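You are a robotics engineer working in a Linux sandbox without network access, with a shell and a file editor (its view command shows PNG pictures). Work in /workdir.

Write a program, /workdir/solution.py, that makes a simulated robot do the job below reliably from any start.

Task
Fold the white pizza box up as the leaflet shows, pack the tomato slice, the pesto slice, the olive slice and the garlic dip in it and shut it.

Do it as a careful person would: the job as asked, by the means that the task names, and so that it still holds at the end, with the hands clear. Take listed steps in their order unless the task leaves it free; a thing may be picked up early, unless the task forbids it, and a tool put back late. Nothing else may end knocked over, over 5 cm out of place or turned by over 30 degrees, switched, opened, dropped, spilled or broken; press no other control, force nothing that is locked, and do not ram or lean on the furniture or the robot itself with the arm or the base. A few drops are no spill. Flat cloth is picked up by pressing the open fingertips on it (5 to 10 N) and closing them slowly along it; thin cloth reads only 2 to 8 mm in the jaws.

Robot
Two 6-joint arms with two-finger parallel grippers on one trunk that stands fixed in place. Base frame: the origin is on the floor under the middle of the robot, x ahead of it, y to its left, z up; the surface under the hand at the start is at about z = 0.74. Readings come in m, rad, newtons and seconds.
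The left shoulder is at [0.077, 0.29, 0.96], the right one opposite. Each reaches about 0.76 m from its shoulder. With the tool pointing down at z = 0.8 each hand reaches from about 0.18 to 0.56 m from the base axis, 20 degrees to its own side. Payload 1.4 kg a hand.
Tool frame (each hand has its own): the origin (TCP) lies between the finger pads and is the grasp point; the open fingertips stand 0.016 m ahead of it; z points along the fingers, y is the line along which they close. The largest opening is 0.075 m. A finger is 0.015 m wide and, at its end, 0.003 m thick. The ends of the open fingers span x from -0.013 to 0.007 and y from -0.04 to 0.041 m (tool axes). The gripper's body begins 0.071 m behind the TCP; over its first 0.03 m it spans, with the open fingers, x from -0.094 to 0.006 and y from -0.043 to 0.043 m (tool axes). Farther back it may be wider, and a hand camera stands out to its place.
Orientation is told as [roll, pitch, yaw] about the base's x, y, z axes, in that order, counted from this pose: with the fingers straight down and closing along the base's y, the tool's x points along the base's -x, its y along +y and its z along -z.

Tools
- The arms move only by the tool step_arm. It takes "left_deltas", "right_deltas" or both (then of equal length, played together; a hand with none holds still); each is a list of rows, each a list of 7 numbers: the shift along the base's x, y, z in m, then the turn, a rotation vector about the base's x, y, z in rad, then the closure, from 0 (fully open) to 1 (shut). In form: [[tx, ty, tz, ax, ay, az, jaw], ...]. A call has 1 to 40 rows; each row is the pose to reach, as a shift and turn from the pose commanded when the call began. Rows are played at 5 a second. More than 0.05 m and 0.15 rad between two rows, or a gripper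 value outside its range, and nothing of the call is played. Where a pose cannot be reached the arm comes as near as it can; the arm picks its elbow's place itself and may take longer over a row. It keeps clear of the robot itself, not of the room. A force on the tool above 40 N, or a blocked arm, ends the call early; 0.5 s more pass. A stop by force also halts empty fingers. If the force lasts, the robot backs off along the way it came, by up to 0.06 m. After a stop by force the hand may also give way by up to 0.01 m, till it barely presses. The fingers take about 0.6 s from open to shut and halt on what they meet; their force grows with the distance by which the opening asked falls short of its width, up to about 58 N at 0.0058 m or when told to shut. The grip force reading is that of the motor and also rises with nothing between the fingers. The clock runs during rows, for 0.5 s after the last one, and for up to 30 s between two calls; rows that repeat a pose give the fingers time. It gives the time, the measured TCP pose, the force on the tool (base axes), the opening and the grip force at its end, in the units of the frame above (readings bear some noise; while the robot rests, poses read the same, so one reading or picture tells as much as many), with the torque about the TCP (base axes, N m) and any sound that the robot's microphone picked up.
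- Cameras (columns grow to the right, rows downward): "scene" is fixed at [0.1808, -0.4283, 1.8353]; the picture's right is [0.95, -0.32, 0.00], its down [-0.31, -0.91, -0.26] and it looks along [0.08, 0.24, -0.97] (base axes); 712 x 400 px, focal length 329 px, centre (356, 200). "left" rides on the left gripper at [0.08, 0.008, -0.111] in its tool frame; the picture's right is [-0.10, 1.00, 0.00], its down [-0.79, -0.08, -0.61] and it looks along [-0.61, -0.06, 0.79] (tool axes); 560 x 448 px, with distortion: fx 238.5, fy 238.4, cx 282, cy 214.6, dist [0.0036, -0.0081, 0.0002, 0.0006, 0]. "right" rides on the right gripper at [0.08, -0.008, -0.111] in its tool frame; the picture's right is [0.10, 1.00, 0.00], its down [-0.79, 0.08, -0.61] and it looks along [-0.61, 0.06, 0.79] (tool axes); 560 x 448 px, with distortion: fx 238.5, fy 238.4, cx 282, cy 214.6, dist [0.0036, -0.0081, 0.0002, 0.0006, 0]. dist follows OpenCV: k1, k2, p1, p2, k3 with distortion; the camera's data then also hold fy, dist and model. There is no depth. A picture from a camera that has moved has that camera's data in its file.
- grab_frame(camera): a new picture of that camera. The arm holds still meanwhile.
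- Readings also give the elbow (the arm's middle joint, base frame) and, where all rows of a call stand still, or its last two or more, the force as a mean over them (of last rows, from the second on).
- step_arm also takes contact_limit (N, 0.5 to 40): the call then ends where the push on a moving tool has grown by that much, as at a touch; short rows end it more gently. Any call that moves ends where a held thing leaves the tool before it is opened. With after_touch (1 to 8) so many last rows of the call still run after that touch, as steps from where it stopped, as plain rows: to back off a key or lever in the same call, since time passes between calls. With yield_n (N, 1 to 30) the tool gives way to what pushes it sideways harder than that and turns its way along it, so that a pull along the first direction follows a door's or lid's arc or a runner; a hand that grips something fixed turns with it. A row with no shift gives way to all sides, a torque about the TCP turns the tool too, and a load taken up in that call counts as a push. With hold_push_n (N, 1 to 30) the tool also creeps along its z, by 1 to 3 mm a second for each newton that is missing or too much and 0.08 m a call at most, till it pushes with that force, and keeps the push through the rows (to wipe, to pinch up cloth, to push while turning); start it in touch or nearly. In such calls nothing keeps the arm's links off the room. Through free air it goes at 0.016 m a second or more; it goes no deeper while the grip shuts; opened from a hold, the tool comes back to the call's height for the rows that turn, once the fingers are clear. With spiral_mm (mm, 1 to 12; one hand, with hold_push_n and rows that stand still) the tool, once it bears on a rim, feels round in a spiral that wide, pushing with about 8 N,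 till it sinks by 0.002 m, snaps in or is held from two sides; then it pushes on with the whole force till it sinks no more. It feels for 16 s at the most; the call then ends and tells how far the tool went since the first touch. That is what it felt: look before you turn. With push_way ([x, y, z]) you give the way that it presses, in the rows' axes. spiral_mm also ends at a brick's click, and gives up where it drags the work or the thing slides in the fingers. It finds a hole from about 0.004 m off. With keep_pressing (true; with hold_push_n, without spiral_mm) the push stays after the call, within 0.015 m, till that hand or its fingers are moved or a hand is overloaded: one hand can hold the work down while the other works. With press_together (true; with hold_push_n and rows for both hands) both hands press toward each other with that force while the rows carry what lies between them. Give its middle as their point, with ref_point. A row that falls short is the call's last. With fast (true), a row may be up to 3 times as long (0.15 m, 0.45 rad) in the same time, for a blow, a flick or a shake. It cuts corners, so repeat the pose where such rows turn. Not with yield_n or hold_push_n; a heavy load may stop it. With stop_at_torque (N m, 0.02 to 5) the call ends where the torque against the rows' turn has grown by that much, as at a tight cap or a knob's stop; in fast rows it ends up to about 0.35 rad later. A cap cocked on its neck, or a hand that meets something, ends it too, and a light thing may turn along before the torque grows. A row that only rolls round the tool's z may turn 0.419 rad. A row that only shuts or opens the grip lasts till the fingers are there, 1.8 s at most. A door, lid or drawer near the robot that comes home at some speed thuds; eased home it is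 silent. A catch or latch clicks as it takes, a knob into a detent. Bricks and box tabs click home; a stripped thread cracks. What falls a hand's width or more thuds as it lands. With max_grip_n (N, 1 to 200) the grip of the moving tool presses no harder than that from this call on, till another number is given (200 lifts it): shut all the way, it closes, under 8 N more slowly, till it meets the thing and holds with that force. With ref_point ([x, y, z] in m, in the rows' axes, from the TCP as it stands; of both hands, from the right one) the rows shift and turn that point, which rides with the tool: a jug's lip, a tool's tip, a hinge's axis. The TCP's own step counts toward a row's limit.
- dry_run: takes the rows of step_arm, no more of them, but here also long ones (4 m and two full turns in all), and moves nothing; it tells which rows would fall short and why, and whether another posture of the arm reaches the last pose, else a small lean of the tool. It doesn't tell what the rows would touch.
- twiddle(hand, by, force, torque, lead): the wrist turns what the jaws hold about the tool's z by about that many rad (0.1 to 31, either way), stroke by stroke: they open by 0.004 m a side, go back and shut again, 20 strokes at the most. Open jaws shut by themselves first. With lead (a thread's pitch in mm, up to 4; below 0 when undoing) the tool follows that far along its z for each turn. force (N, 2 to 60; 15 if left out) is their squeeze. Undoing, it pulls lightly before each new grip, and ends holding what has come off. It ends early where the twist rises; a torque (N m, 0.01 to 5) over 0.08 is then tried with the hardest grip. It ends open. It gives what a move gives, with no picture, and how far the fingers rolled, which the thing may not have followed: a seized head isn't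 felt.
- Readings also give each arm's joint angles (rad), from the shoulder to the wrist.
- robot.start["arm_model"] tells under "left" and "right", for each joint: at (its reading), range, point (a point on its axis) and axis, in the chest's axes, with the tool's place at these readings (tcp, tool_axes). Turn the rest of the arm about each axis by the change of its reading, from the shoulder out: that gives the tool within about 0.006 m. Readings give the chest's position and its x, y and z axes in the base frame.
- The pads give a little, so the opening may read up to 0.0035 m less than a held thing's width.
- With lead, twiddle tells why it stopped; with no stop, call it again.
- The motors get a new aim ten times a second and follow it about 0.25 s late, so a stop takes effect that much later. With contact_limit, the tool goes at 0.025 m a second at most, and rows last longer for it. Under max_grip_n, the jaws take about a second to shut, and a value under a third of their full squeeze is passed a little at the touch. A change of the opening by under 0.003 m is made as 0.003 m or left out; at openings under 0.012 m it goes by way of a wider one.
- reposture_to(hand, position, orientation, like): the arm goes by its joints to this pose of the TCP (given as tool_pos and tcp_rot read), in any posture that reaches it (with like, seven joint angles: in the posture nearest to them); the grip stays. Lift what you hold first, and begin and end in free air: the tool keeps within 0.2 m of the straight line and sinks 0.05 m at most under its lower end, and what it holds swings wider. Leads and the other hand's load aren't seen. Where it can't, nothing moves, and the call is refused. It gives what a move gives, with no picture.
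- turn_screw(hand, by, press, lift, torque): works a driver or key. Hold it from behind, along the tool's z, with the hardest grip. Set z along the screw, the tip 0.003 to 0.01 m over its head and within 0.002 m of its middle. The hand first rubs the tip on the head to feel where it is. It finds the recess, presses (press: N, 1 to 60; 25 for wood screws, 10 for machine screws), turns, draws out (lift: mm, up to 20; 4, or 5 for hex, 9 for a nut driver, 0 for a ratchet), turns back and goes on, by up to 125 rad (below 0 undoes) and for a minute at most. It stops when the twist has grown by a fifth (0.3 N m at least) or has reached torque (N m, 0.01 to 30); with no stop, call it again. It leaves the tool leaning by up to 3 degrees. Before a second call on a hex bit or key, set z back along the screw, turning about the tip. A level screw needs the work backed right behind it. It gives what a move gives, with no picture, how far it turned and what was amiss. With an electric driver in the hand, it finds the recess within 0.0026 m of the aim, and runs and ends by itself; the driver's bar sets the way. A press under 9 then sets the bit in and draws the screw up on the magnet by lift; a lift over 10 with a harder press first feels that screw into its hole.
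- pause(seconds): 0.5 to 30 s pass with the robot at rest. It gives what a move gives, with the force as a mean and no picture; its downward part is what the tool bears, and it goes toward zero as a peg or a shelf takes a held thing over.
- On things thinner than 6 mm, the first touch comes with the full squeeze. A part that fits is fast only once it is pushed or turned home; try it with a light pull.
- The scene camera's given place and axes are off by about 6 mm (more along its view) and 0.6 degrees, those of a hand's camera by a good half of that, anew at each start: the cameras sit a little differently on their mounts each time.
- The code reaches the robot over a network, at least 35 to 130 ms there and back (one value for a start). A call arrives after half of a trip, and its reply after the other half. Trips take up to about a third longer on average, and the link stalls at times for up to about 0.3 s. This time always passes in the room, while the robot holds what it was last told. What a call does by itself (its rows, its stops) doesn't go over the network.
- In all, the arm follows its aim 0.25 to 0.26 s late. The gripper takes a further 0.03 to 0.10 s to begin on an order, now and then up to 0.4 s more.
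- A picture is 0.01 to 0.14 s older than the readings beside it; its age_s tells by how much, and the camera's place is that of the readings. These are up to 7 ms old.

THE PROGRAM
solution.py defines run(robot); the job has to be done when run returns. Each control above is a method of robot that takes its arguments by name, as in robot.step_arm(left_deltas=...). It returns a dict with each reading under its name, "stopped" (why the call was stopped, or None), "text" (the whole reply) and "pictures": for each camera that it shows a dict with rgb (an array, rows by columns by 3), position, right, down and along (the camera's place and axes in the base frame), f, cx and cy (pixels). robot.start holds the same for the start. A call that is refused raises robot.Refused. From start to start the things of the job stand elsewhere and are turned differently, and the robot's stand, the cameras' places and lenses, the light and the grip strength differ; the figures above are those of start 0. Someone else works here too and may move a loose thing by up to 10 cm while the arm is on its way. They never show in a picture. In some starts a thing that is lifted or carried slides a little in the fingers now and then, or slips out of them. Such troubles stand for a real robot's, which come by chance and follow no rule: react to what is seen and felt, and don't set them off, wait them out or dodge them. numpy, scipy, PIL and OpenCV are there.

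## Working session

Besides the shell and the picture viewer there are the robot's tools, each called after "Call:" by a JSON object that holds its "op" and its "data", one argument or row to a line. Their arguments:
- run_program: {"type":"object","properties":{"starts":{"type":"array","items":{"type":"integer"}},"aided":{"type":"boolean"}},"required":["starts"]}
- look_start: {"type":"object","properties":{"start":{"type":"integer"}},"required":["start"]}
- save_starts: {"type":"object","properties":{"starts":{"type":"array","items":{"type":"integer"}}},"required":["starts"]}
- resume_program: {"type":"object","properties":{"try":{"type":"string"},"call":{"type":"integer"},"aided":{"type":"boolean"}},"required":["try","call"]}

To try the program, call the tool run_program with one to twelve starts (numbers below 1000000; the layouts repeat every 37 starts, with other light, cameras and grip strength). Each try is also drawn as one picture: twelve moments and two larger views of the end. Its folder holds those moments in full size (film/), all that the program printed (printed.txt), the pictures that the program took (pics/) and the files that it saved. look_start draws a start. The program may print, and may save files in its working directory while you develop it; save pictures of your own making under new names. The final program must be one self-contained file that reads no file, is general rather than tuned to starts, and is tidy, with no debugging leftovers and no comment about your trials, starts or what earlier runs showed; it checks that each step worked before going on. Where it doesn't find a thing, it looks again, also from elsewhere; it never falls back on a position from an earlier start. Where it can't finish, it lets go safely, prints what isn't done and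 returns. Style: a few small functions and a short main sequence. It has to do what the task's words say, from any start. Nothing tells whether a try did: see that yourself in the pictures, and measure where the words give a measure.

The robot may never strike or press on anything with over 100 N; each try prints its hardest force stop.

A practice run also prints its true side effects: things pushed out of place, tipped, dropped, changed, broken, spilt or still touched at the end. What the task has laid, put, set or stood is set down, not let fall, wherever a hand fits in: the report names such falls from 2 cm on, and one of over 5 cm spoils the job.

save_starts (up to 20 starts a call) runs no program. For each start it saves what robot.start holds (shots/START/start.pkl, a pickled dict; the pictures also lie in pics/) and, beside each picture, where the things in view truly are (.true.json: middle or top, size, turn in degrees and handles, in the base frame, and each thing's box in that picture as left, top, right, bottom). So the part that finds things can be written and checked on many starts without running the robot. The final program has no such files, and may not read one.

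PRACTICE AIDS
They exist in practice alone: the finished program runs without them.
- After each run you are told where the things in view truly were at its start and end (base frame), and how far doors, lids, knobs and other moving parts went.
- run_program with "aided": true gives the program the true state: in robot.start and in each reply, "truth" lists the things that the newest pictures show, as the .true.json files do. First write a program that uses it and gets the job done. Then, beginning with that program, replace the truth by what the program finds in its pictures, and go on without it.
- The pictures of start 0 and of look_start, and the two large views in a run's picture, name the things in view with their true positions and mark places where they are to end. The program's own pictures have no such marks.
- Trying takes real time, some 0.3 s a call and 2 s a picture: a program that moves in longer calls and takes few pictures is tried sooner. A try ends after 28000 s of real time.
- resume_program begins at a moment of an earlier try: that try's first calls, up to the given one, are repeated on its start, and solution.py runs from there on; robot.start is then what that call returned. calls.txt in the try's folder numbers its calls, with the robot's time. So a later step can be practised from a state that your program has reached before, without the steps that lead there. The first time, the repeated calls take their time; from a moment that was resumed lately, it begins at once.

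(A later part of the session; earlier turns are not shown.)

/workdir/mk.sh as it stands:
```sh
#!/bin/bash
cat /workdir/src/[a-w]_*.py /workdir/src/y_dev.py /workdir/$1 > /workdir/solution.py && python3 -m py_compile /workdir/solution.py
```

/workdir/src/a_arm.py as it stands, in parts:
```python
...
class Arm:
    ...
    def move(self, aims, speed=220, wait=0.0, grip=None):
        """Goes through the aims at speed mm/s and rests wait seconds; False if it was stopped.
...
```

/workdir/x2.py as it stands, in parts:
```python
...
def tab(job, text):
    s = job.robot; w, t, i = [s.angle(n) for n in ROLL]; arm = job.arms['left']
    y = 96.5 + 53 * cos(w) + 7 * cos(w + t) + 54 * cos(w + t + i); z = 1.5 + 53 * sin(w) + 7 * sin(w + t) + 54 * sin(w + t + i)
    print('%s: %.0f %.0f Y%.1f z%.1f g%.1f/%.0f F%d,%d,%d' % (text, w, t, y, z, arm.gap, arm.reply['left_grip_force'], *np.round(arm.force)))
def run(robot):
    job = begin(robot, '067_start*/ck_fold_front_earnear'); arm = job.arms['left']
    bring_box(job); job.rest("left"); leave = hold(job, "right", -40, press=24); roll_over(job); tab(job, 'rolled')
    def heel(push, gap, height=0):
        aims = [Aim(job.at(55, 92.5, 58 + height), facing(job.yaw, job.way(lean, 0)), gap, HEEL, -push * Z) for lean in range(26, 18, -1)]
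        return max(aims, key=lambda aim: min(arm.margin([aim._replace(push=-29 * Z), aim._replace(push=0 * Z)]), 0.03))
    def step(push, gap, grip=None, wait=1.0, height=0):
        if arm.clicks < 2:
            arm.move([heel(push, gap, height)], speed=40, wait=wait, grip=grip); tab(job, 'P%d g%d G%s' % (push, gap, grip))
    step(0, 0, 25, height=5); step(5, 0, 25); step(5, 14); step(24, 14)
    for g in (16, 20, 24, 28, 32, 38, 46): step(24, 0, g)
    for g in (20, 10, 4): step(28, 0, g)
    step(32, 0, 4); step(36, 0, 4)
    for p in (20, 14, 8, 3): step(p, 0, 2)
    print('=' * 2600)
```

```bash
cd /workdir; python3 - <<'E'
s=open('x2.py').read()
a=s.index('    step(0, 0, 25, height=5)'); b=s.index("    print('=' * 2600)")
s=s[:a]+'''    for i in range(10):
        arm.move([heel(0, 0, 4), heel(0, 0, 12)], speed=20, wait=0.6, grip=58); tab(job, 'lift')
        if arm.gap < 10.5: break
        arm.move([heel(0, arm.gap + 5, 12), heel(0, arm.gap + 5, 12), heel(0, arm.gap + 5, 3)], speed=60, wait=0.2); tab(job, 'open')
    step(8, 0, 25); step(28, 0, 25); step(28, 0, 10); step(28, 0, 4); step(31, 0, 4)
'''+s[b:]
open('x2.py','w').write(s)
E
./mk.sh x2.py
```

```text
(no output)
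```

Call:
{"op": "resume_program", "data": {
  "try": "067_start1",
  "call": 306,
  "aided": true
}}

```text
start 1: the program ran to its end; ended at 817 s after 14 calls; force stops 0; side effects: slice box is still touched; slice box front is still touched; slice box inner is still touched; slice box roll is still touched; picture: runs/070_start1/film.png
truly, at the start (base frame, m): white pizza box middle [0.375, -0.07, 0.741], turned 166.0 degrees; tomato slice middle [0.257, 0.181, 0.749], turned 94.0 degrees; white pizza box inside top [0.375, -0.072, 0.743], turned 166.0 degrees; pesto slice middle [0.425, 0.394, 0.749], turned -91.0 degrees; olive slice middle [0.442, 0.195, 0.749], turned 54.0 degrees; garlic dip middle [0.54, 0.325, 0.751], turned 80.0 degrees; white pizza box right side middle [0.261, -0.041, 0.741], turned to 0.0 degrees (shut 90.0, open 0.0); white pizza box right front ear middle [0.291, 0.078, 0.741], turned to -0.0 degrees (shut 90.0, open 0.0); white pizza box front wall middle [0.406, 0.05, 0.741], turned to -0.0 degrees (shut 90.0, open 0.0); white pizza box wall top middle [0.413, 0.079, 0.741], turned to -0.0 degrees (shut 90.0, open 0.0); white pizza box right back ear middle [0.231, -0.16, 0.741], turned to 0.0 degrees (shut 90.0, open 0.0); white pizza box inner wall middle [0.42, 0.107, 0.741], turned to -0.0 degrees (shut 90.0, open 0.0); white pizza box back wall middle [0.345, -0.19, 0.741], turned to -0.0 degrees (shut 90.0, open 0.0); white pizza box left side middle [0.49, -0.099, 0.741], turned to 0.0 degrees (shut 90.0, open 0.0); white pizza box left front ear middle [0.52, 0.02, 0.741], turned to -0.0 degrees (shut 90.0, open 0.0); white pizza box right lid wing middle [0.211, -0.281, 0.741], turned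 to 0.0 degrees (shut 90.0, open 0.0)
truly, at the end (base frame, m): white pizza box middle [0.38, -0.103, 0.741], turned -179.0 degrees; tomato slice middle [0.31, 0.249, 0.749], turned 11.0 degrees; white pizza box inside top [0.381, -0.104, 0.743], turned -179.0 degrees; pesto slice middle [0.425, 0.394, 0.749], turned -91.0 degrees; olive slice middle [0.387, 0.247, 0.749], turned 11.0 degrees; garlic dip middle [0.54, 0.325, 0.751], turned 80.0 degrees; white pizza box right front ear middle [0.316, -0.01, 0.769], turned to 89.6 degrees (shut 90.0, open 0.0); white pizza box wall top middle [0.379, -0.009, 0.795], turned to 80.2 degrees (shut 90.0, open 0.0); white pizza box inner wall middle [0.379, -0.012, 0.77], turned to 100.2 degrees (shut 90.0, open 0.0); white pizza box front wall middle [0.379, -0.006, 0.768], turned to 89.6 degrees (shut 90.0, open 0.0); white pizza box back wall middle [0.382, -0.226, 0.741], turned to 0.2 degrees (shut 90.0, open 0.0); white pizza box right side middle [0.288, -0.104, 0.768], turned to 88.7 degrees (shut 90.0, open 0.0); white pizza box left side middle [0.473, -0.101, 0.768], turned to 88.7 degrees (shut 90.0, open 0.0); white pizza box left front ear middle [0.442, -0.008, 0.769], turned to 89.6 degrees (shut 90.0, open 0.0); white pizza box right back ear middle [0.288, -0.226, 0.768], turned to -5.1 degrees (shut 90.0, open 0.0); white pizza box left back ear middle [0.479, -0.223, 0.768], turned to -8.0 degrees (shut 90.0, open 0.0)
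truly, parts that move: white pizza box right side turns from 90 (shut) to 0 (open) degrees: 0 at the start, 0 to 90 on the way, 88.7 at the end; white pizza box right front ear turns from 90 (shut) to 0 (open) degrees: -0 at the start, -0 to 89.6 on the way, 89.6 at the end; white pizza box front wall turns from 90 (shut) to 0 (open) degrees: -0 at the start, -0 to 89.9 on the way, 89.6 at the end; white pizza box wall top turns from 90 (shut) to 0 (open) degrees: -0 at the start, -0 to 96.2 on the way, 80.2 at the end; white pizza box right back ear turns from 90 (shut) to 0 (open) degrees: 0 at the start, -5.1 to 0 on the way, -5.1 at the end; white pizza box inner wall turns from 90 (shut) to 0 (open) degrees: -0 at the start, -0 to 108.9 on the way, 100.2 at the end; white pizza box back wall turns from 90 (shut) to 0 (open) degrees: -0 at the start, -0.3 to 0.4 on the way, 0.2 at the end; white pizza box left side turns from 90 (shut) to 0 (open) degrees: 0 at the start, 0 to 90.1 on the way, 88.7 at the end
==========================================================================================================================================================================================================================================================================================================================================================================================================================================================================================================================================================================================================================================================================================================================================================================================================================================================================================================================================================================================================================================================================================================================================================================================================================================================================================================================================================================================================================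=========================================================================================================================================================================================================================================================================================================================================================================================================================================================================================================================================================================================================================================================================================================================================================================================================================================================================================================================================================================================================================================================================================================================================================================
```

```bash
cd /workdir; grep -hv '^=====' runs/070*/printed.txt | cut -c1-200
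```

```text
hold -0.5 rolled: 89 96 Y71.2 z3.5 g18.2/23 F-1,7,5
lift: 90 85 Y74.9 z3.3 g15.7/53 F2,4,-4
open: 89 86 Y73.2 z4.1 g18.9/2 F5,-3,2
lift: 90 71 Y90.1 z2.8 g8.4/56 F2,0,-6
P8 g0 G25: 90 72 Y90.0 z2.7 g8.8/25 F6,1,12
[! 320  heard: click, click] P28 g0 G25: 90 80 Y90.0 z1.7 g9.1/27 F12,1,27
```

```bash
cd /workdir; ls; wc -l src/*.py; cat mk.sh; cat src/a_arm.py
```

```text
__pycache__
base.py
cal1.py
cal2.py
cal3.py
cal4.py
dev.py
e1.py
e2.py
e3.py
e4.py
e5.py
e6.py
e7.py
e8.py
e9.py
ed.py
flat.py
geo0.py
kin.py
lay.py
lg.sh
mk.sh
mont.py
mount.py
ov.py
p.sh
pics
prim.py
rect.py
runs
shots
solution.py
src
src_old1
src_old2
st1.py
start0
t1.py
t10.py
t11.py
t12.py
t13.py
t14.py
t15.py
t16.py
t17.py
t18.py
t19.py
t2.py
t20.py
t3.py
t4.py
t5.py
t6.py
t7.py
t8.py
t9.py
v
x0.py
x1.py
x2.py
  232 src/a_arm.py
   97 src/b_box.py
  269 src/c_see.py
  109 src/d_find.py
  196 src/e_job.py
  159 src/f_fold.py
  214 src/g_two.py
  218 src/h_food.py
   55 src/m_main.py
   58 src/y_dev.py
 1607 total
#!/bin/bash
cat /workdir/src/[a-w]_*.py /workdir/src/y_dev.py /workdir/$1 > /workdir/solution.py && python3 -m py_compile /workdir/solution.py
"""Folds the pizza box, packs the three slices and the dip, and shuts the lid.

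Lengths are in mm, angles in degrees unless named otherwise, forces in N.
The box frame has its origin under the middle of the floor panel, Y toward the
front wall and X to the side that is farther from the robot.
"""
from collections import namedtuple
from contextlib import suppress

import cv2
import numpy as np
from scipy.ndimage import map_coordinates
from scipy.spatial.distance import cdist
from scipy.spatial.transform import Rotation

X, Y, Z = np.eye(3)
TABLE = 740.0
HANDS = ("left", "right")
DOWN = np.diag([-1.0, 1.0, -1.0])


class Failed(Exception):
    """A step cannot be finished."""


def spin(vector):
    """Rotation matrix of a rotation vector in rad."""
    return cv2.Rodrigues(np.asarray(vector, float))[0]


def turn(axis, degrees):
    return spin(np.multiply(axis, np.radians(degrees)))


def between(start, end):
    """Rotation vector in rad that takes one orientation to another."""
    return Rotation.from_matrix(end @ start.T).as_rotvec()


def sin(degrees):
    return np.sin(np.radians(degrees))


def cos(degrees):
    return np.cos(np.radians(degrees))


def unit(vector):
    return vector / (np.linalg.norm(vector, axis=-1, keepdims=True) + 1e-12)


# ---------------------------------------------------------------- the arms

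SHOULDER = {"left": np.array([60.0, 300, 960]), "right": np.array([60.0, -300, 960])}
UPPER, FORE, WRIST, ELBOW_BEND = 264.0, 252.2, 74.0, 0.2403
WRIST_TO_TCP = np.array([44.0, 0, 166.3])
JOINT_LIMIT = np.array([2.5, 2.059, 3.054, 1.536, 1.536, 2.059])
STIFFNESS = np.array([360, 360, 360, 14, 14, 10]) * 1e3      # of the joints, N mm per rad
FLEX = np.array([0, 0.5, 1.2, 9, 9, 0]) * 1e-6               # bending the motors do not read, rad per N mm
TIP, OPEN, FULL_GRIP = 15.5, 75.0, 200
PLATE_FRONT, PLATE_BOTTOM = 180, 815                         # the room that the robot keeps round its own plate

# A place for the hand: tool point `at` is at `point` and pushes on what it touches with `push`.
Aim = namedtuple("Aim", "point rot gap at push", defaults=(OPEN, (0, 0, TIP), (0, 0, 0)))


def joints(hand, pos, rot):
    """Joint angles in rad for a TCP pose, and how far (rad) they keep from their limits."""
    wrist = pos - rot @ WRIST_TO_TCP - SHOULDER[hand]
    azimuth = np.arctan2(wrist[1], wrist[0])
    local = spin(-azimuth * Z) @ rot
    pitch = np.arctan2(local[0, 2], local[2, 2]) % (2 * np.pi)
    side = np.arcsin(np.clip(local[1, 2], -1, 1))
    rest = (spin(pitch * Y) @ spin(-side * X)).T @ local
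    out = np.hypot(*wrist[:2]) - 20 - WRIST * np.sin(pitch)
    up = wrist[2] - WRIST * np.cos(pitch)
    span = np.hypot(out, up)
    elbow = np.arccos(np.clip((span ** 2 - UPPER ** 2 - FORE ** 2) / (2 * UPPER * FORE), -1, 1))
    lift = np.arctan2(out, up) - np.arctan2(FORE * np.sin(elbow), UPPER + FORE * np.cos(elbow))
    q = np.array([azimuth, lift, elbow + ELBOW_BEND, pitch - lift - elbow - ELBOW_BEND, side,
                  np.arctan2(rest[1, 0], rest[0, 0])])
    return q, min((UPPER + FORE - span) / 100, *(JOINT_LIMIT - abs(q)))


def links(hand, q):
    """TCP pose, and a point on each joint's axis and its direction."""
    base = spin(q[0] * Z)
    shoulder = SHOULDER[hand] + base @ (20 * X)
    elbow = shoulder + base @ spin(q[1] * Y) @ (UPPER * Z)
    knuckle = elbow + base @ spin((q[1] + q[2] - ELBOW_BEND) * Y) @ (FORE * Z)
    pitched = base @ spin(q[1:4].sum() * Y)
    wrist = knuckle + pitched @ (WRIST * Z)
    rot = pitched @ spin(-q[4] * X) @ spin(q[5] * Z)
    points = np.array([SHOULDER[hand], shoulder, elbow, knuckle, wrist, wrist])
    axes = np.array([Z, base @ Y, base @ Y, base @ Y, -pitched @ X, rot @ Z])
    return wrist + rot @ WRIST_TO_TCP, rot, points, axes


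def torques(hand, q, point=(0, 0, 0), force=(0, 0, 0)):
    """Joint torques in N mm from the arm's weight, and from a force on the tool."""
    _, rot, points, axes = links(hand, q)

    def moments(place, load):
        return np.sum(np.cross(place - points, load) * axes, axis=1)

    masses = ((2, 1.5, points[1:3].mean(0)), (3, 1.5, points[2:4].mean(0)), (4, 0.4, points[4]),
              (5, 0.8, points[4] + rot @ (10, 0, 80)))
    weight = sum(moments(place, -9.8 * mass * Z) * (np.arange(6) < upto) for upto, mass, place in masses)
    return weight, moments(point, force)


def true_pose(hand, q, fault):
    """Where the TCP is when the motors read q; fault holds joint offsets, base tilt and a shift."""
    pos, rot, _, _ = links(hand, q + fault[:6] + FLEX * torques(hand, q)[0])
    tilt = spin(fault[6:9])
    return SHOULDER[hand] + tilt @ (pos - SHOULDER[hand]) + fault[9:12], tilt @ rot


def hand_points(gap):
    """Points on the gripper and its camera, in the tool frame."""
    points = [(x, y, z) for x in np.linspace(-94, 6, 5) for y in (-45, 0, 45) for z in (-71, -101)]
    points += [(x, y, z) for x in (-73, -44, -15, 30) for y in (-25, 25) for z in (-130, -180)]
    points += [(x, y, z) for x in (65, 100) for y in (-22, 22) for z in (-105, -135)]
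    for z, back, thick in ((0, -20, 7), (-22, -40, 13), (-39, -60, 19), (-54, -94, 24)):
        points += [(x, s * (gap / 2 + thick), z) for x in (back, back / 2, 6) for s in (1, -1)]
    return np.array(points, float)


def hand_at(aim):
    return aim.point + (hand_points(aim.gap) - aim.at) @ aim.rot.T


def arm_balls(hand, q, gap):
    """Centres and radii of balls that fill the arm and mark the hand."""
    pos, rot, points, _ = links(hand, q)
    spine = np.vstack([points[1:5], pos + rot @ (-44, 0, -110)])
    centres = np.vstack([np.linspace(a, b, count) for a, b, count in zip(spine, spine[1:], (8, 8, 3, 3))])
    fingers = pos + np.vstack([hand_points(gap), (0, 0, TIP)]) @ rot.T
    return np.vstack([centres, fingers]), np.r_[np.full(len(centres), 40), np.full(len(fingers), 5)]


def read_pose(reply, hand):
    return (np.multiply(reply[hand + "_tool_pos"], 1000),
            Rotation.from_euler("xyz", reply[hand + "_tcp_rot"]).as_matrix() @ DOWN)


class Arm:
    """Moves one hand to true places, allowing for its faults and for the give of its joints."""

    def __init__(self, robot, hand, fault):
        self.robot, self.hand, self.fault = robot, hand, fault
        self.reply = robot.start
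        self.ordered = read_pose(robot.start, hand)
        self.ordered_gap, self.grip, self.clicks = OPEN, FULL_GRIP, 0
        self.trim = np.zeros(3)      # what a close look showed the tool to be off by, here

    @property
    def gap(self):
        return self.reply[self.hand + "_finger_gap"] * 1000

    @property
    def force(self):
        return np.array(self.reply[self.hand + "_force"])

    def where(self, at=(0, 0, TIP)):
        """True place of a tool point, and the tool's orientation."""
        pos, rot = true_pose(self.hand, joints(self.hand, *read_pose(self.reply, self.hand))[0], self.fault)
        return pos + self.trim + rot @ at, rot

    def order_for(self, aim):
        """Joint angles to order for an aim, their margin to the arm's limits, and the angles that will be read."""
        tilt = spin(-self.fault[6:9])
        pos = aim.point - aim.rot @ aim.at - self.fault[9:12] - self.trim
        q, margin = joints(self.hand, SHOULDER[self.hand] + tilt @ (pos - SHOULDER[self.hand]), tilt @ aim.rot)
        weight, load = torques(self.hand, q, aim.point, aim.push)
        read = q - self.fault[:6] - FLEX * (weight - load)
        order = read + load / STIFFNESS
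        return order, min(margin, *(JOINT_LIMIT - abs(order)), order[2] - ELBOW_BEND - 0.1), read

    def miss(self, aim):
        """How far the tool point lies from its aim."""
        (pos, rot), (due, due_rot, _, _) = read_pose(self.reply, self.hand), links(self.hand, self.order_for(aim)[2])
        return pos - due + (rot - due_rot) @ aim.at

    def margin(self, aims):
        """How well the aims keep from the joints' limits (rad) and from the robot's plate (100 mm)."""
        points = np.vstack([hand_at(aim) for aim in aims])
        return min(np.maximum(points[:, 0] - PLATE_FRONT, PLATE_BOTTOM - points[:, 2]).min() / 100,
                   *(self.order_for(aim)[1] for aim in aims))

    def poses_to(self, start, q, speed):
        """Poses from start to the joint angles q: straight, or by the joints where the turn is large."""
        end, q0 = links(self.hand, q)[:2], joints(self.hand, *start)[0]
        shift, swing = end[0] - start[0], between(start[1], end[1])
        if abs(q - q0)[[0, 4, 5]].max() > 0.6:
            count = int(max(abs(q - q0).sum() / 0.145, np.linalg.norm(shift) / 30)) + 1
            return [links(self.hand, q0 + (q - q0) * (i + 1) / count)[:2] for i in range(count)]
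        count = int(max(np.linalg.norm(shift) * 5 / speed, np.linalg.norm(swing) / min(0.14, speed / 700))) + 1
        return [(start[0] + shift * (i + 1) / count, spin(swing * (i + 1) / count) @ start[1]) for i in range(count)]

    def move(self, aims, speed=220, wait=0.0, grip=None):
        """Goes through the aims at speed mm/s and rests wait seconds; False if it was stopped.

        A limit on the grip's force lasts till the fingers have been opened.
        """
        self.grip = grip or (self.grip if self.ordered_gap < 30 else FULL_GRIP)
        steps = [(self.ordered, self.ordered_gap)]
        for aim in aims:
            q, margin, _ = self.order_for(aim)
            if margin < 0:
                raise Failed(f"the {self.hand} arm does not reach {np.round(aim.point)}")
            poses = self.poses_to(steps[-1][0], q, speed)
            steps += zip(poses, np.linspace(steps[-1][1], aim.gap, len(poses) + 1)[1:])
        steps = steps[1:] + steps[-1:] * round(wait * 5)
        return all(self.play(steps[i:i + 40]) for i in range(0, len(steps), 40))

    def play(self, steps):
        start = self.ordered
        rows = [np.r_[(pos - start[0]) / 1000, between(start[1], rot), np.clip(1 - gap / OPEN, 0, 1)].tolist()
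                for (pos, rot), gap in steps]
        try:
            self.reply = self.robot.step_arm(**{self.hand + "_deltas": rows}, max_grip_n=self.grip)
        except self.robot.Refused as refusal:
            raise Failed(f"a move was refused: {refusal}") from refusal
        self.ordered, self.ordered_gap = steps[-1]
        self.clicks += str(self.reply.get("heard")).count("click")
        short = "out of reach" in self.reply["text"]
        if short or self.reply["stopped"]:
            self.ordered = read_pose(self.reply, self.hand)
        if short:
            raise Failed(f"the {self.hand} arm falls short of its aim")
        return not self.reply["stopped"]
```

```bash
cd /workdir; cat src/b_box.py src/c_see.py
```

```text
# ---------------------------------------------------------------- the blank

CARD = 3.0
# A panel hangs on its parent by a crease through `hinge`; flat, it extends from there along `out`.
Panel = namedtuple("Panel", "parent hinge out corners")


def whole(half):
    return half + [(-x, y) for x, y in half[::-1]]


def blank():
    panels = {
        "floor": Panel(None, (0, 0), (0, 1), whole([(91.5, 96.5), (91.5, -96.5)])),
        "front wall": Panel("floor", (0, 96.5), (0, 1), whole([(93, 149.5), (93, 96.5)])),
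        "wall top": Panel("front wall", (0, 149.5), (0, 1), whole([(88.5, 156.5), (88.5, 149.5)])),
        "inner wall": Panel("wall top", (0, 156.5), (0, 1), whole([(85, 207), (88, 156.5)])),
        "back wall": Panel("floor", (0, -96.5), (0, -1), whole([(91.5, -96.5), (91.5, -149.5)])),
        "lid": Panel("back wall", (0, -149.5), (0, -1), whole([(87, -149.5), (87, -333)])),
        "flap": Panel("lid", (0, -333), (0, -1), whole([(82, -333), (70, -378)])),
    }
    ear = [(94.5, 93), (94.5, 152), (131, 152), (143, 134), (143, 93)]
    wing = [(87, -155), (95, -157), (104, -163), (113, -173), (122, -185), (132, -204), (132, -309), (87, -326)]
    for name, s in (("far", 1), ("near", -1)):
        side = name + " side"
        panels[side] = Panel("floor", (91.5 * s, 0), (s, 0), [(x * s, y) for x, y in
                                                              ((91.5, 93), (145, 93), (145, -93), (91.5, -93))])
        panels[name + " wing"] = Panel("lid", (87 * s, -250), (s, 0), [(x * s, y) for x, y in wing])
        for end, e in (("front", 1), ("back", -1)):
            panels[f"{name} {end} ear"] = Panel(side, (118 * s, 93 * e), (0, e), [(x * s, y * e) for x, y in ear])
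    return {name: p._replace(corners=np.float32(p.corners)) for name, p in panels.items()}


PANELS = blank()
NAMES = list(PANELS)


def panel_edges():
    """Points round each panel: its number, the panel creased to it there (or -1), flat place and outward direction."""
    found = []
    slots = [np.float32([(s - 18.3, 87.3), (s + 18.3, 87.3), (s + 18.3, 91.7), (s - 18.3, 91.7)]) for s in (-50.4, 50.4)]
    shapes = [(i, p.corners, 1) for i, p in enumerate(PANELS.values())] + [(0, slot, -1) for slot in slots]
    for number, corners, sense in shapes:
        for a, b in zip(corners, np.roll(corners, -1, 0)):
            out = unit(b - a)[::-1] * (1, -1) * sense * np.sign(cv2.contourArea(corners, True))
            count = max(1, int(np.linalg.norm(b - a) / 6))
            for point in a + np.outer((np.arange(count) + 0.5) / count, b - a):
                partner = max(i if i != number and cv2.pointPolygonTest(p.corners, tuple(point + 0.5 * out), False) >= 0
                              else -1 for i, p in enumerate(PANELS.values()))
                beyond = 1.0 if partner >= 0 else 2.5 * (point[1] > 206.9 and 34 < abs(point[0]) < 66)
                found.append((number, partner, *(point + beyond * out), 0, *out, 0))
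    found = np.array(found)
    return found[:, 0].astype(int), found[:, 1].astype(int), found[:, 2:5], found[:, 5:]


EDGE_PANEL, EDGE_PARTNER, EDGE_POINT, EDGE_OUT = panel_edges()


def lineage(name):
    return [] if name is None else [name] + lineage(PANELS[name].parent)


CARRIES = np.array([[other in lineage(name) for other in NAMES] for name in NAMES])


def panel_frames(place, angles):
    """Origin and axes of each panel's flat coordinates, for the box at (x, y, yaw) with these crease angles."""
    frames = {None: (np.array([place[0], place[1], TABLE + CARD / 2]), turn(Z, place[2]))}
    for (name, panel), angle in zip(PANELS.items(), angles):
        origin, axes = frames[panel.parent]
        hinge, fold = np.r_[panel.hinge, 0], turn(np.cross([*panel.out, 0], Z), angle)
        frames[name] = origin + axes @ (hinge - fold @ hinge), axes @ fold
    return np.array([frames[n][0] for n in NAMES]), np.array([frames[n][1] for n in NAMES])


def hidden(points, eye, origins, axes):
    """Which points lie behind a panel, seen from the eye."""
    covered = np.zeros(len(points), bool)
    for panel, origin, frame in zip(PANELS.values(), origins, axes):
        far, near = (points - origin) @ frame, (eye - origin) @ frame
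        cross = far + (near - far) * (far[:, 2] / (far[:, 2] - near[2] + 1e-9))[:, None]
        sides = np.roll(panel.corners, -1, 0) - panel.corners
        arms = cross[:, None, :2] - panel.corners
        wind = sides[:, 0] * arms[..., 1] - sides[:, 1] * arms[..., 0]
        covered |= (far[:, 2] * near[2] < 0) & ((wind > 0).all(1) | (wind < 0).all(1))
    return covered


def distance_to(points, panel, origin, frame):
    """Distances of points from a panel's middle plane, within its outline."""
    local = (points - origin) @ frame
    outward = unit(np.roll(panel.corners, -1, 0) - panel.corners)[:, ::-1] * (1, -1)
    outward = outward * np.sign(cv2.contourArea(panel.corners, True))
    beyond = np.sum((local[:, None, :2] - panel.corners) * outward, -1).max(1)
    return np.hypot(np.maximum(beyond, 0), local[:, 2])


# ---------------------------------------------------------------- seeing

PLACE, ANGLES, SLACK = slice(0, 3), slice(3, 18), slice(18, 24)
MOUNT = {"scene": slice(24, 30), "left": slice(30, 36), "right": slice(36, 42)}
FAULT = {"left": slice(42, 54), "right": slice(54, 66)}
REACHES = (30, 20, 12, 8, 5, 3)                              # pixels within which an edge is sought, round by round
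FINGER = np.array([(-51.7, 39.5, -39.6), (-9.8, 37.7, 9.6), (3.5, 38.9, 16.3), (3.5, 41.9, 16.8), (3.5, 46.4, -10.4),
                   (3.5, 64.5, -52.8)])                     # outline of an open finger, tool frame


def told_pose(picture):
    axes = np.array([picture["right"], picture["down"], picture["along"]]).T
    return np.multiply(picture["position"], 1000), Rotation.from_matrix(axes).as_matrix()


def project(picture, eye, axes, points):
    local = (points - eye) @ axes
    flat = local[..., :2] / np.maximum(local[..., 2:], 1)
    k1, k2 = picture.get("dist", (0, 0))[:2]
    r2 = np.minimum((flat ** 2).sum(-1, keepdims=True), 3)
    return flat * (1 + k1 * r2 + k2 * r2 ** 2) * picture["f"] + (picture["cx"] - 0.5, picture["cy"] - 0.5)


def peak(before, top, after):
    """Offset of a parabola's vertex from the middle of three samples."""
    return np.clip(0.5 * (before - after) / (before - 2 * top + after - 1e-6), -1, 1)


def slopes(function, state, indices):
    base, steps = function(state), np.eye(len(state))[indices] * 1e-4
    table = np.zeros((len(base), len(state)))
    table[:, indices] = np.transpose([function(state + step) - base for step in steps]) / 1e-4
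    return table


def find_edges(image, pixels, normals, reach):
    """How far along each normal white card gives way to something brown or dark, and whether it does."""
    steps = np.arange(-reach - 3.5, reach + 3.6, 0.5)
    line = pixels[:, None] + normals[:, None] * steps[:, None]
    red, blue = (map_coordinates(image[..., c], [line[..., 1], line[..., 0]], order=1, mode="nearest") for c in (0, 2))
    warm = (red - blue) / (red + 20)
    fall = blue[:, 4:-8] - blue[:, 8:-4]
    ends = (np.maximum(warm[:, 12:], warm[:, 9:-3]) - warm[:, :-12] > 0.11) | (blue[:, 9:-3] < 0.72 * blue[:, :-12])
    ends &= warm[:, 1:-11] < 0.3
    strength = np.minimum(fall / (blue[:, 2:-10] + 30), 0.3) * ends * (1 - 0.4 * abs(steps[6:-6]) / reach)
    rows, best = np.arange(len(line)), strength.argmax(1)
    found = strength[rows, best] > 0.08
    for _ in range(4):
        best = np.clip(best, 1, fall.shape[1] - 2)
        around = [fall[rows, best + k] for k in (-1, 0, 1)]
        offset = steps[6 + best] + 0.5 * peak(*around)
        best = best + np.argmax(around, 0) - 1
    return offset, found


class Sight:
    """Keeps track of the box's place and creases, and of the faults of arms and cameras (a Kalman filter)."""

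    def __init__(self, robot):
        self.robot = robot
        self.state, spread = np.zeros(66), np.zeros(66)
        spread[PLACE], spread[ANGLES], spread[MOUNT["scene"]] = (40, 40, 5), 0.2, [8] * 3 + [0.012] * 3
        self.mount, self.lens = {}, {}
        self.load = None             # points on the food that the left hand holds
        for hand in HANDS:
            spread[MOUNT[hand]] = [3.5] * 3 + [0.006] * 3
            spread[FAULT[hand]] = [0.015] * 3 + [0.03] * 3 + [0.01] * 3 + [1.5] * 3
            self.state[FAULT[hand]][7] = -0.02
        self.cover = np.diag(spread ** 2)

    def angle(self, name):
        return self.state[ANGLES][NAMES.index(name)]

    def expect(self, name, angle, spread):
        """A crease was worked on: it should now stand near this angle."""
        index = ANGLES.start + NAMES.index(name)
        self.state[index], self.cover[index], self.cover[:, index] = angle, 0, 0
        self.cover[index, index] = spread ** 2

    def loosen(self, shift, twist):
        self.cover[PLACE, PLACE] += np.diag([shift, shift, twist]) ** 2

    def camera(self, name, picture, state):
        """True place and axes of the camera that took a picture."""
        eye, axes = told_pose(picture)
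        error, slack = state[MOUNT[name]], state[SLACK]
        if name == "scene":
            return eye + error[:3], spin(error[3:]) @ axes
        offset, facing = self.mount[name]
        rot = axes @ facing.T
        pos, rot = true_pose(name, joints(name, eye - rot @ offset, rot)[0], state[FAULT[name]])
        return pos + rot @ (offset + error[:3]) + slack[:3], spin(slack[3:]) @ rot @ spin(error[3:]) @ facing

    def correct(self, state, table, misses, weights):
        """The state and covariance that agree best with the belief and with these measurements."""
        gain = np.linalg.solve(np.eye(66) + self.cover @ (table.T * weights) @ table, self.cover)
        return self.state + gain @ (table.T * weights) @ (misses + table @ (state - self.state)), (gain + gain.T) / 2

    def learn_mount(self, hand, picture):
        """Finds how the hand's camera sits, from where the open fingertips show."""
        offset, facing = self.mount[hand]
        light = picture["rgb"].max(2).astype(np.float32)

        def outlines(state):
            error = state[MOUNT[hand]]
            return np.array([project(picture, offset + error[:3], spin(error[3:]) @ facing, FINGER * (1, s, 1))
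                             for s in (1, -1)])

        misses = []
        for outline in outlines(self.state):
            x, y = np.round(outline[2]).astype(int) - (16, 8)
            shape = cv2.fillPoly(np.ones((256, 256), np.float32), [np.int32((outline - (x, y) + 0.5) * 8)], 0)
            window = light[y - 25:y + 57, x - 25:x + 57]
            match = cv2.matchTemplate(np.minimum(window, 0.5 * (np.median(window) + window.min())),
                                      cv2.resize(shape, (32, 32), interpolation=cv2.INTER_AREA), cv2.TM_CCOEFF_NORMED)
            v, u = np.add(np.unravel_index(match[1:-1, 1:-1].argmax(), (49, 49)), 1)
            if match[v, u] < 0.8:
                return
            misses += [u - 25 + peak(*match[v, u - 1:u + 2]), v - 25 + peak(*match[v - 1:v + 2, u])]
        table = slopes(lambda state: outlines(state)[:, 2].ravel(), self.state, np.r_[MOUNT[hand]])
        self.state[:], self.cover = self.correct(self.state, table, np.array(misses), np.full(4, 1.0))

    def clear_view(self, name, picture):
        """Mask of the picture without its border and without the open gripper."""
        clear = np.zeros(picture["rgb"].shape[:2], np.uint8)
        clear[4:-4, 4:-4] = 1
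        if name in HANDS:
            offset, facing = self.mount[name]
            finger = np.vstack([FINGER, (-94, 45, -54), (5, 45, -71), (5, 64, -63)])
            body = np.array([(x, y, z) for x in (-94, 8) for y in (-47, 47) for z in (-69, -120)])
            for part in (finger, finger * (1, -1, 1), body):
                pixels = project(picture, offset + self.state[MOUNT[name]][:3], facing, part)
                hull = cv2.convexHull(np.int32(np.clip(pixels, -2000, 2000)))
                cv2.polylines(cv2.fillConvexPoly(clear, hull, 0), [hull], True, 0, 9)
        return clear

    def prepare(self, name, picture):
        return dict(picture, clear=self.clear_view(name, picture),
                    smooth=cv2.GaussianBlur(picture["rgb"].astype(np.float32), (0, 0), 0.7))

    def edges(self, shot, eye, axes, state):
        """The card's edges that should show: their numbers, places, pixels, and outward normals in the picture."""
        origins, frames = panel_frames(state[PLACE], state[ANGLES])
        frame = frames[EDGE_PANEL]
        points = origins[EDGE_PANEL] + np.einsum("nij,nj->ni", frame, EDGE_POINT)
        out, face, sight = np.einsum("nij,nj->ni", frame, EDGE_OUT), frame[:, :, 2], unit(eye - points)
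        facing, partner = np.sum(sight * face, 1), np.sum(sight * frames[EDGE_PARTNER, :, 2], 1)
        points = points + face * np.sign(facing)[:, None] * CARD / 2
        pixels = project(shot, eye, axes, points)
        normals = unit(project(shot, eye, axes, points + np.cross(face, out)) - pixels)[:, ::-1] * (1, -1)
        normals *= np.sign(np.sum(normals * (project(shot, eye, axes, points + out) - pixels), 1))[:, None]
        shown = ((map_coordinates(shot["clear"], pixels.T[::-1], order=0) > 0) & ((points - eye) @ axes[:, 2] > 40)
                 & (abs(facing) > 0.15) & ((EDGE_PARTNER < 0) | (facing * partner < 0)))
        shown[shown] = ~hidden((points - 2 * out)[shown], eye, origins, frames)
        return np.flatnonzero(shown), points[shown], pixels[shown], normals[shown], origins, frames

    def settle(self, name, shot, state, reaches, ignored=()):
        """Draws the model's edges onto those in the picture."""
        def pose(guess):
            place, axes = self.camera(name, shot, guess)
            return np.r_[place, between(first, axes)]

        first = self.camera(name, shot, state)[1]
        camera_slopes = slopes(pose, state, np.r_[SLACK, MOUNT[name], FAULT.get(name, slice(0, 0))])
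        for reach in reaches:
            eye, axes = self.camera(name, shot, state)
            numbers, points, pixels, normals, origins, frames = self.edges(shot, eye, axes, state)
            misses, found = find_edges(shot["smooth"], pixels, normals, reach)
            carried = CARRIES[EDGE_PANEL[numbers]]
            found &= ~carried[:, list(ignored)].any(1)
            pull = np.stack([np.sum((project(shot, eye, axes, points + 0.1 * e) - pixels) * normals, 1) * 10
                             for e in (X, Y, Z)], 1)
            table = -np.c_[pull, np.cross(points - eye, pull)] @ camera_slopes
            table[:, PLACE] = np.c_[pull[:, :2], np.radians(np.cross(points - origins[0], pull)[:, 2])]
            for i, panel in list(enumerate(PANELS.values()))[1:]:
                moment = np.cross(points - origins[i] - frames[i] @ [*panel.hinge, 0], pull)
                table[:, ANGLES.start + i] = np.radians(moment @ frames[i] @ np.cross([*panel.out, 0], Z)) * carried[:, i]
            start = state
            for scale in np.maximum(reach / np.array([2, 3, 5, 7]), 0.6):
                left = misses - table @ (state - start)
                state, cover = self.correct(state, table, left, found / (1 + (left / scale) ** 2) ** 1.5 / (2.5 * scale) ** 2)
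        return state, cover, found & (abs(left) < 1.2)

    def agreement(self, name, shot, state):
        """How many of the model's edge points the picture bears out."""
        _, _, pixels, normals, _, _ = self.edges(shot, *self.camera(name, shot, state), state)
        misses, found = find_edges(shot["smooth"], pixels, normals, 4)
        return np.sum(found * np.exp(-misses ** 2 / 8) - 0.2)

    def search(self, name, shots, states, indices):
        """The values of these angles that the pictures bear out best, also far from what was expected."""
        expected, spread = self.state[indices], np.diag(self.cover)[indices] ** 0.5

        def merit(angles):
            states[:, indices] = angles
            surprise = np.minimum(((angles - expected) / spread) ** 2, 9).sum()
            return sum(self.agreement(name, *pair) for pair in zip(shots, states)) - surprise

        def climbed(angles):
            for index in np.tile(indices, min(len(indices), 2)):
                angles = max((np.where(indices == index, angle, angles) for angle in np.arange(-10, 121, 2.5)), key=merit)
            return angles
        return max(map(climbed, (expected, 0 * expected)[:len(indices)]), key=merit, default=expected)

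    def refine(self, name, shots, slack):
        """Updates the belief from pictures of one camera; tells of each edge point in view whether it was met."""
        unsure, met = np.flatnonzero(np.diag(self.cover)[ANGLES] > 4 ** 2), []
        self.new_slack(slack)
        states = np.array([self.settle(name, shot, self.state, REACHES, unsure)[0] for shot in shots])
        indices = ANGLES.start + unsure
        self.state[indices] = states[:, indices] = self.search(name, shots, states, indices)
        for shot, state in zip(shots, states):
            self.new_slack(slack)
            self.state[:], self.cover, found = self.settle(name, shot, state, (5, 3, 2))
            met += list(found)
        return np.array(met + [False])

    def seek(self, name, shots, slack):
        """Tries places all round the box's old one, and takes that which the pictures bear out best."""
        old, unsure = self.state[:2].copy(), np.flatnonzero(np.diag(self.cover)[ANGLES] > 4 ** 2)
        self.loosen(15, 4)
        self.new_slack(slack)

        def settled(shift):
            self.state[:2] = old + shift
            state = self.settle(name, shots[0], self.state, REACHES, unsure)[0]
            return sum(self.agreement(name, shot, state) for shot in shots), *state[PLACE]
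        self.state[PLACE] = max(settled(shift) for shift in np.mgrid[-100:101:25, -100:101:25].reshape(2, -1).T
                                if np.hypot(*shift) < 115)[1:]

    def fit(self, name, pictures, slack=1.2):
        """Updates the belief, also where the box has been moved; False if the pictures do not show it."""
        shots = [self.prepare(name, picture) for picture in pictures]
        if self.load is not None:
            hull = cv2.convexHull(np.int32(project(shots[0], *self.camera(name, shots[0], self.state), self.load)))
            cv2.polylines(cv2.fillConvexPoly(shots[0]["clear"], hull, 0), [hull], True, 0, 60)
        before = self.state.copy(), self.cover.copy()
        met = self.refine(name, shots, slack)
        if met.mean() < 0.38:
            unmoved = (self.state.copy(), self.cover) if met.mean() > 0.25 else before
            self.state[:], self.cover = before[0], before[1].copy()
            self.seek(name, shots, slack)
            moved = self.refine(name, shots, slack)
            note(None, f'   seek {name} {met.sum()}/{len(met)} -> {moved.sum()}/{len(moved)} {self.state[PLACE] - before[0][PLACE]}')
            if moved.mean() > 0.38 and moved.sum() > max(1.4 * met.sum(), 45):
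                return True
            self.state[:], self.cover = unmoved
        self.met = met  # dev
        return met.mean() > 0.25

    def new_slack(self, slack):
        self.state[SLACK], self.cover[SLACK], self.cover[:, SLACK] = 0, 0, 0
        self.cover[SLACK, SLACK] = np.diag([slack] * 3 + [0.005] * 3) ** 2

    def telling(self, lens, eye, axes, names):
        """For each named crease and some wrong angles of it: how many edge points a picture would show elsewhere."""
        numbers, points, pixels, normals, origins, frames = self.edges(lens, eye, axes, self.state)
        rays = points + 3 * np.einsum("nij,nj->ni", frames[EDGE_PANEL[numbers]], EDGE_OUT[numbers]) - eye
        worth = 1 - 0.7 * hidden(eye + rays * (TABLE - eye[2]) / rays[:, 2:], eye, origins, frames)
        counts = []
        for name in names:
            origin, frame = origins[NAMES.index(name)], frames[NAMES.index(name)]
            pivot, axis = origin + frame @ [*PANELS[name].hinge, 0], frame @ np.cross([*PANELS[name].out, 0], Z)
            for off in (-25, -7, 7, 25):
                moved = project(lens, eye, axes, pivot + (points - pivot) @ turn(axis, -off)) - pixels
                counts.append(np.minimum(np.sum(moved * normals, 1) ** 2 / 25, 1) @ (worth * CARRIES[EDGE_PANEL[numbers], NAMES.index(name)]))
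        return np.array(counts + [worth @ (abs(normals[:, k]) > 0.7) / 3 for k in (0, 1)])
```

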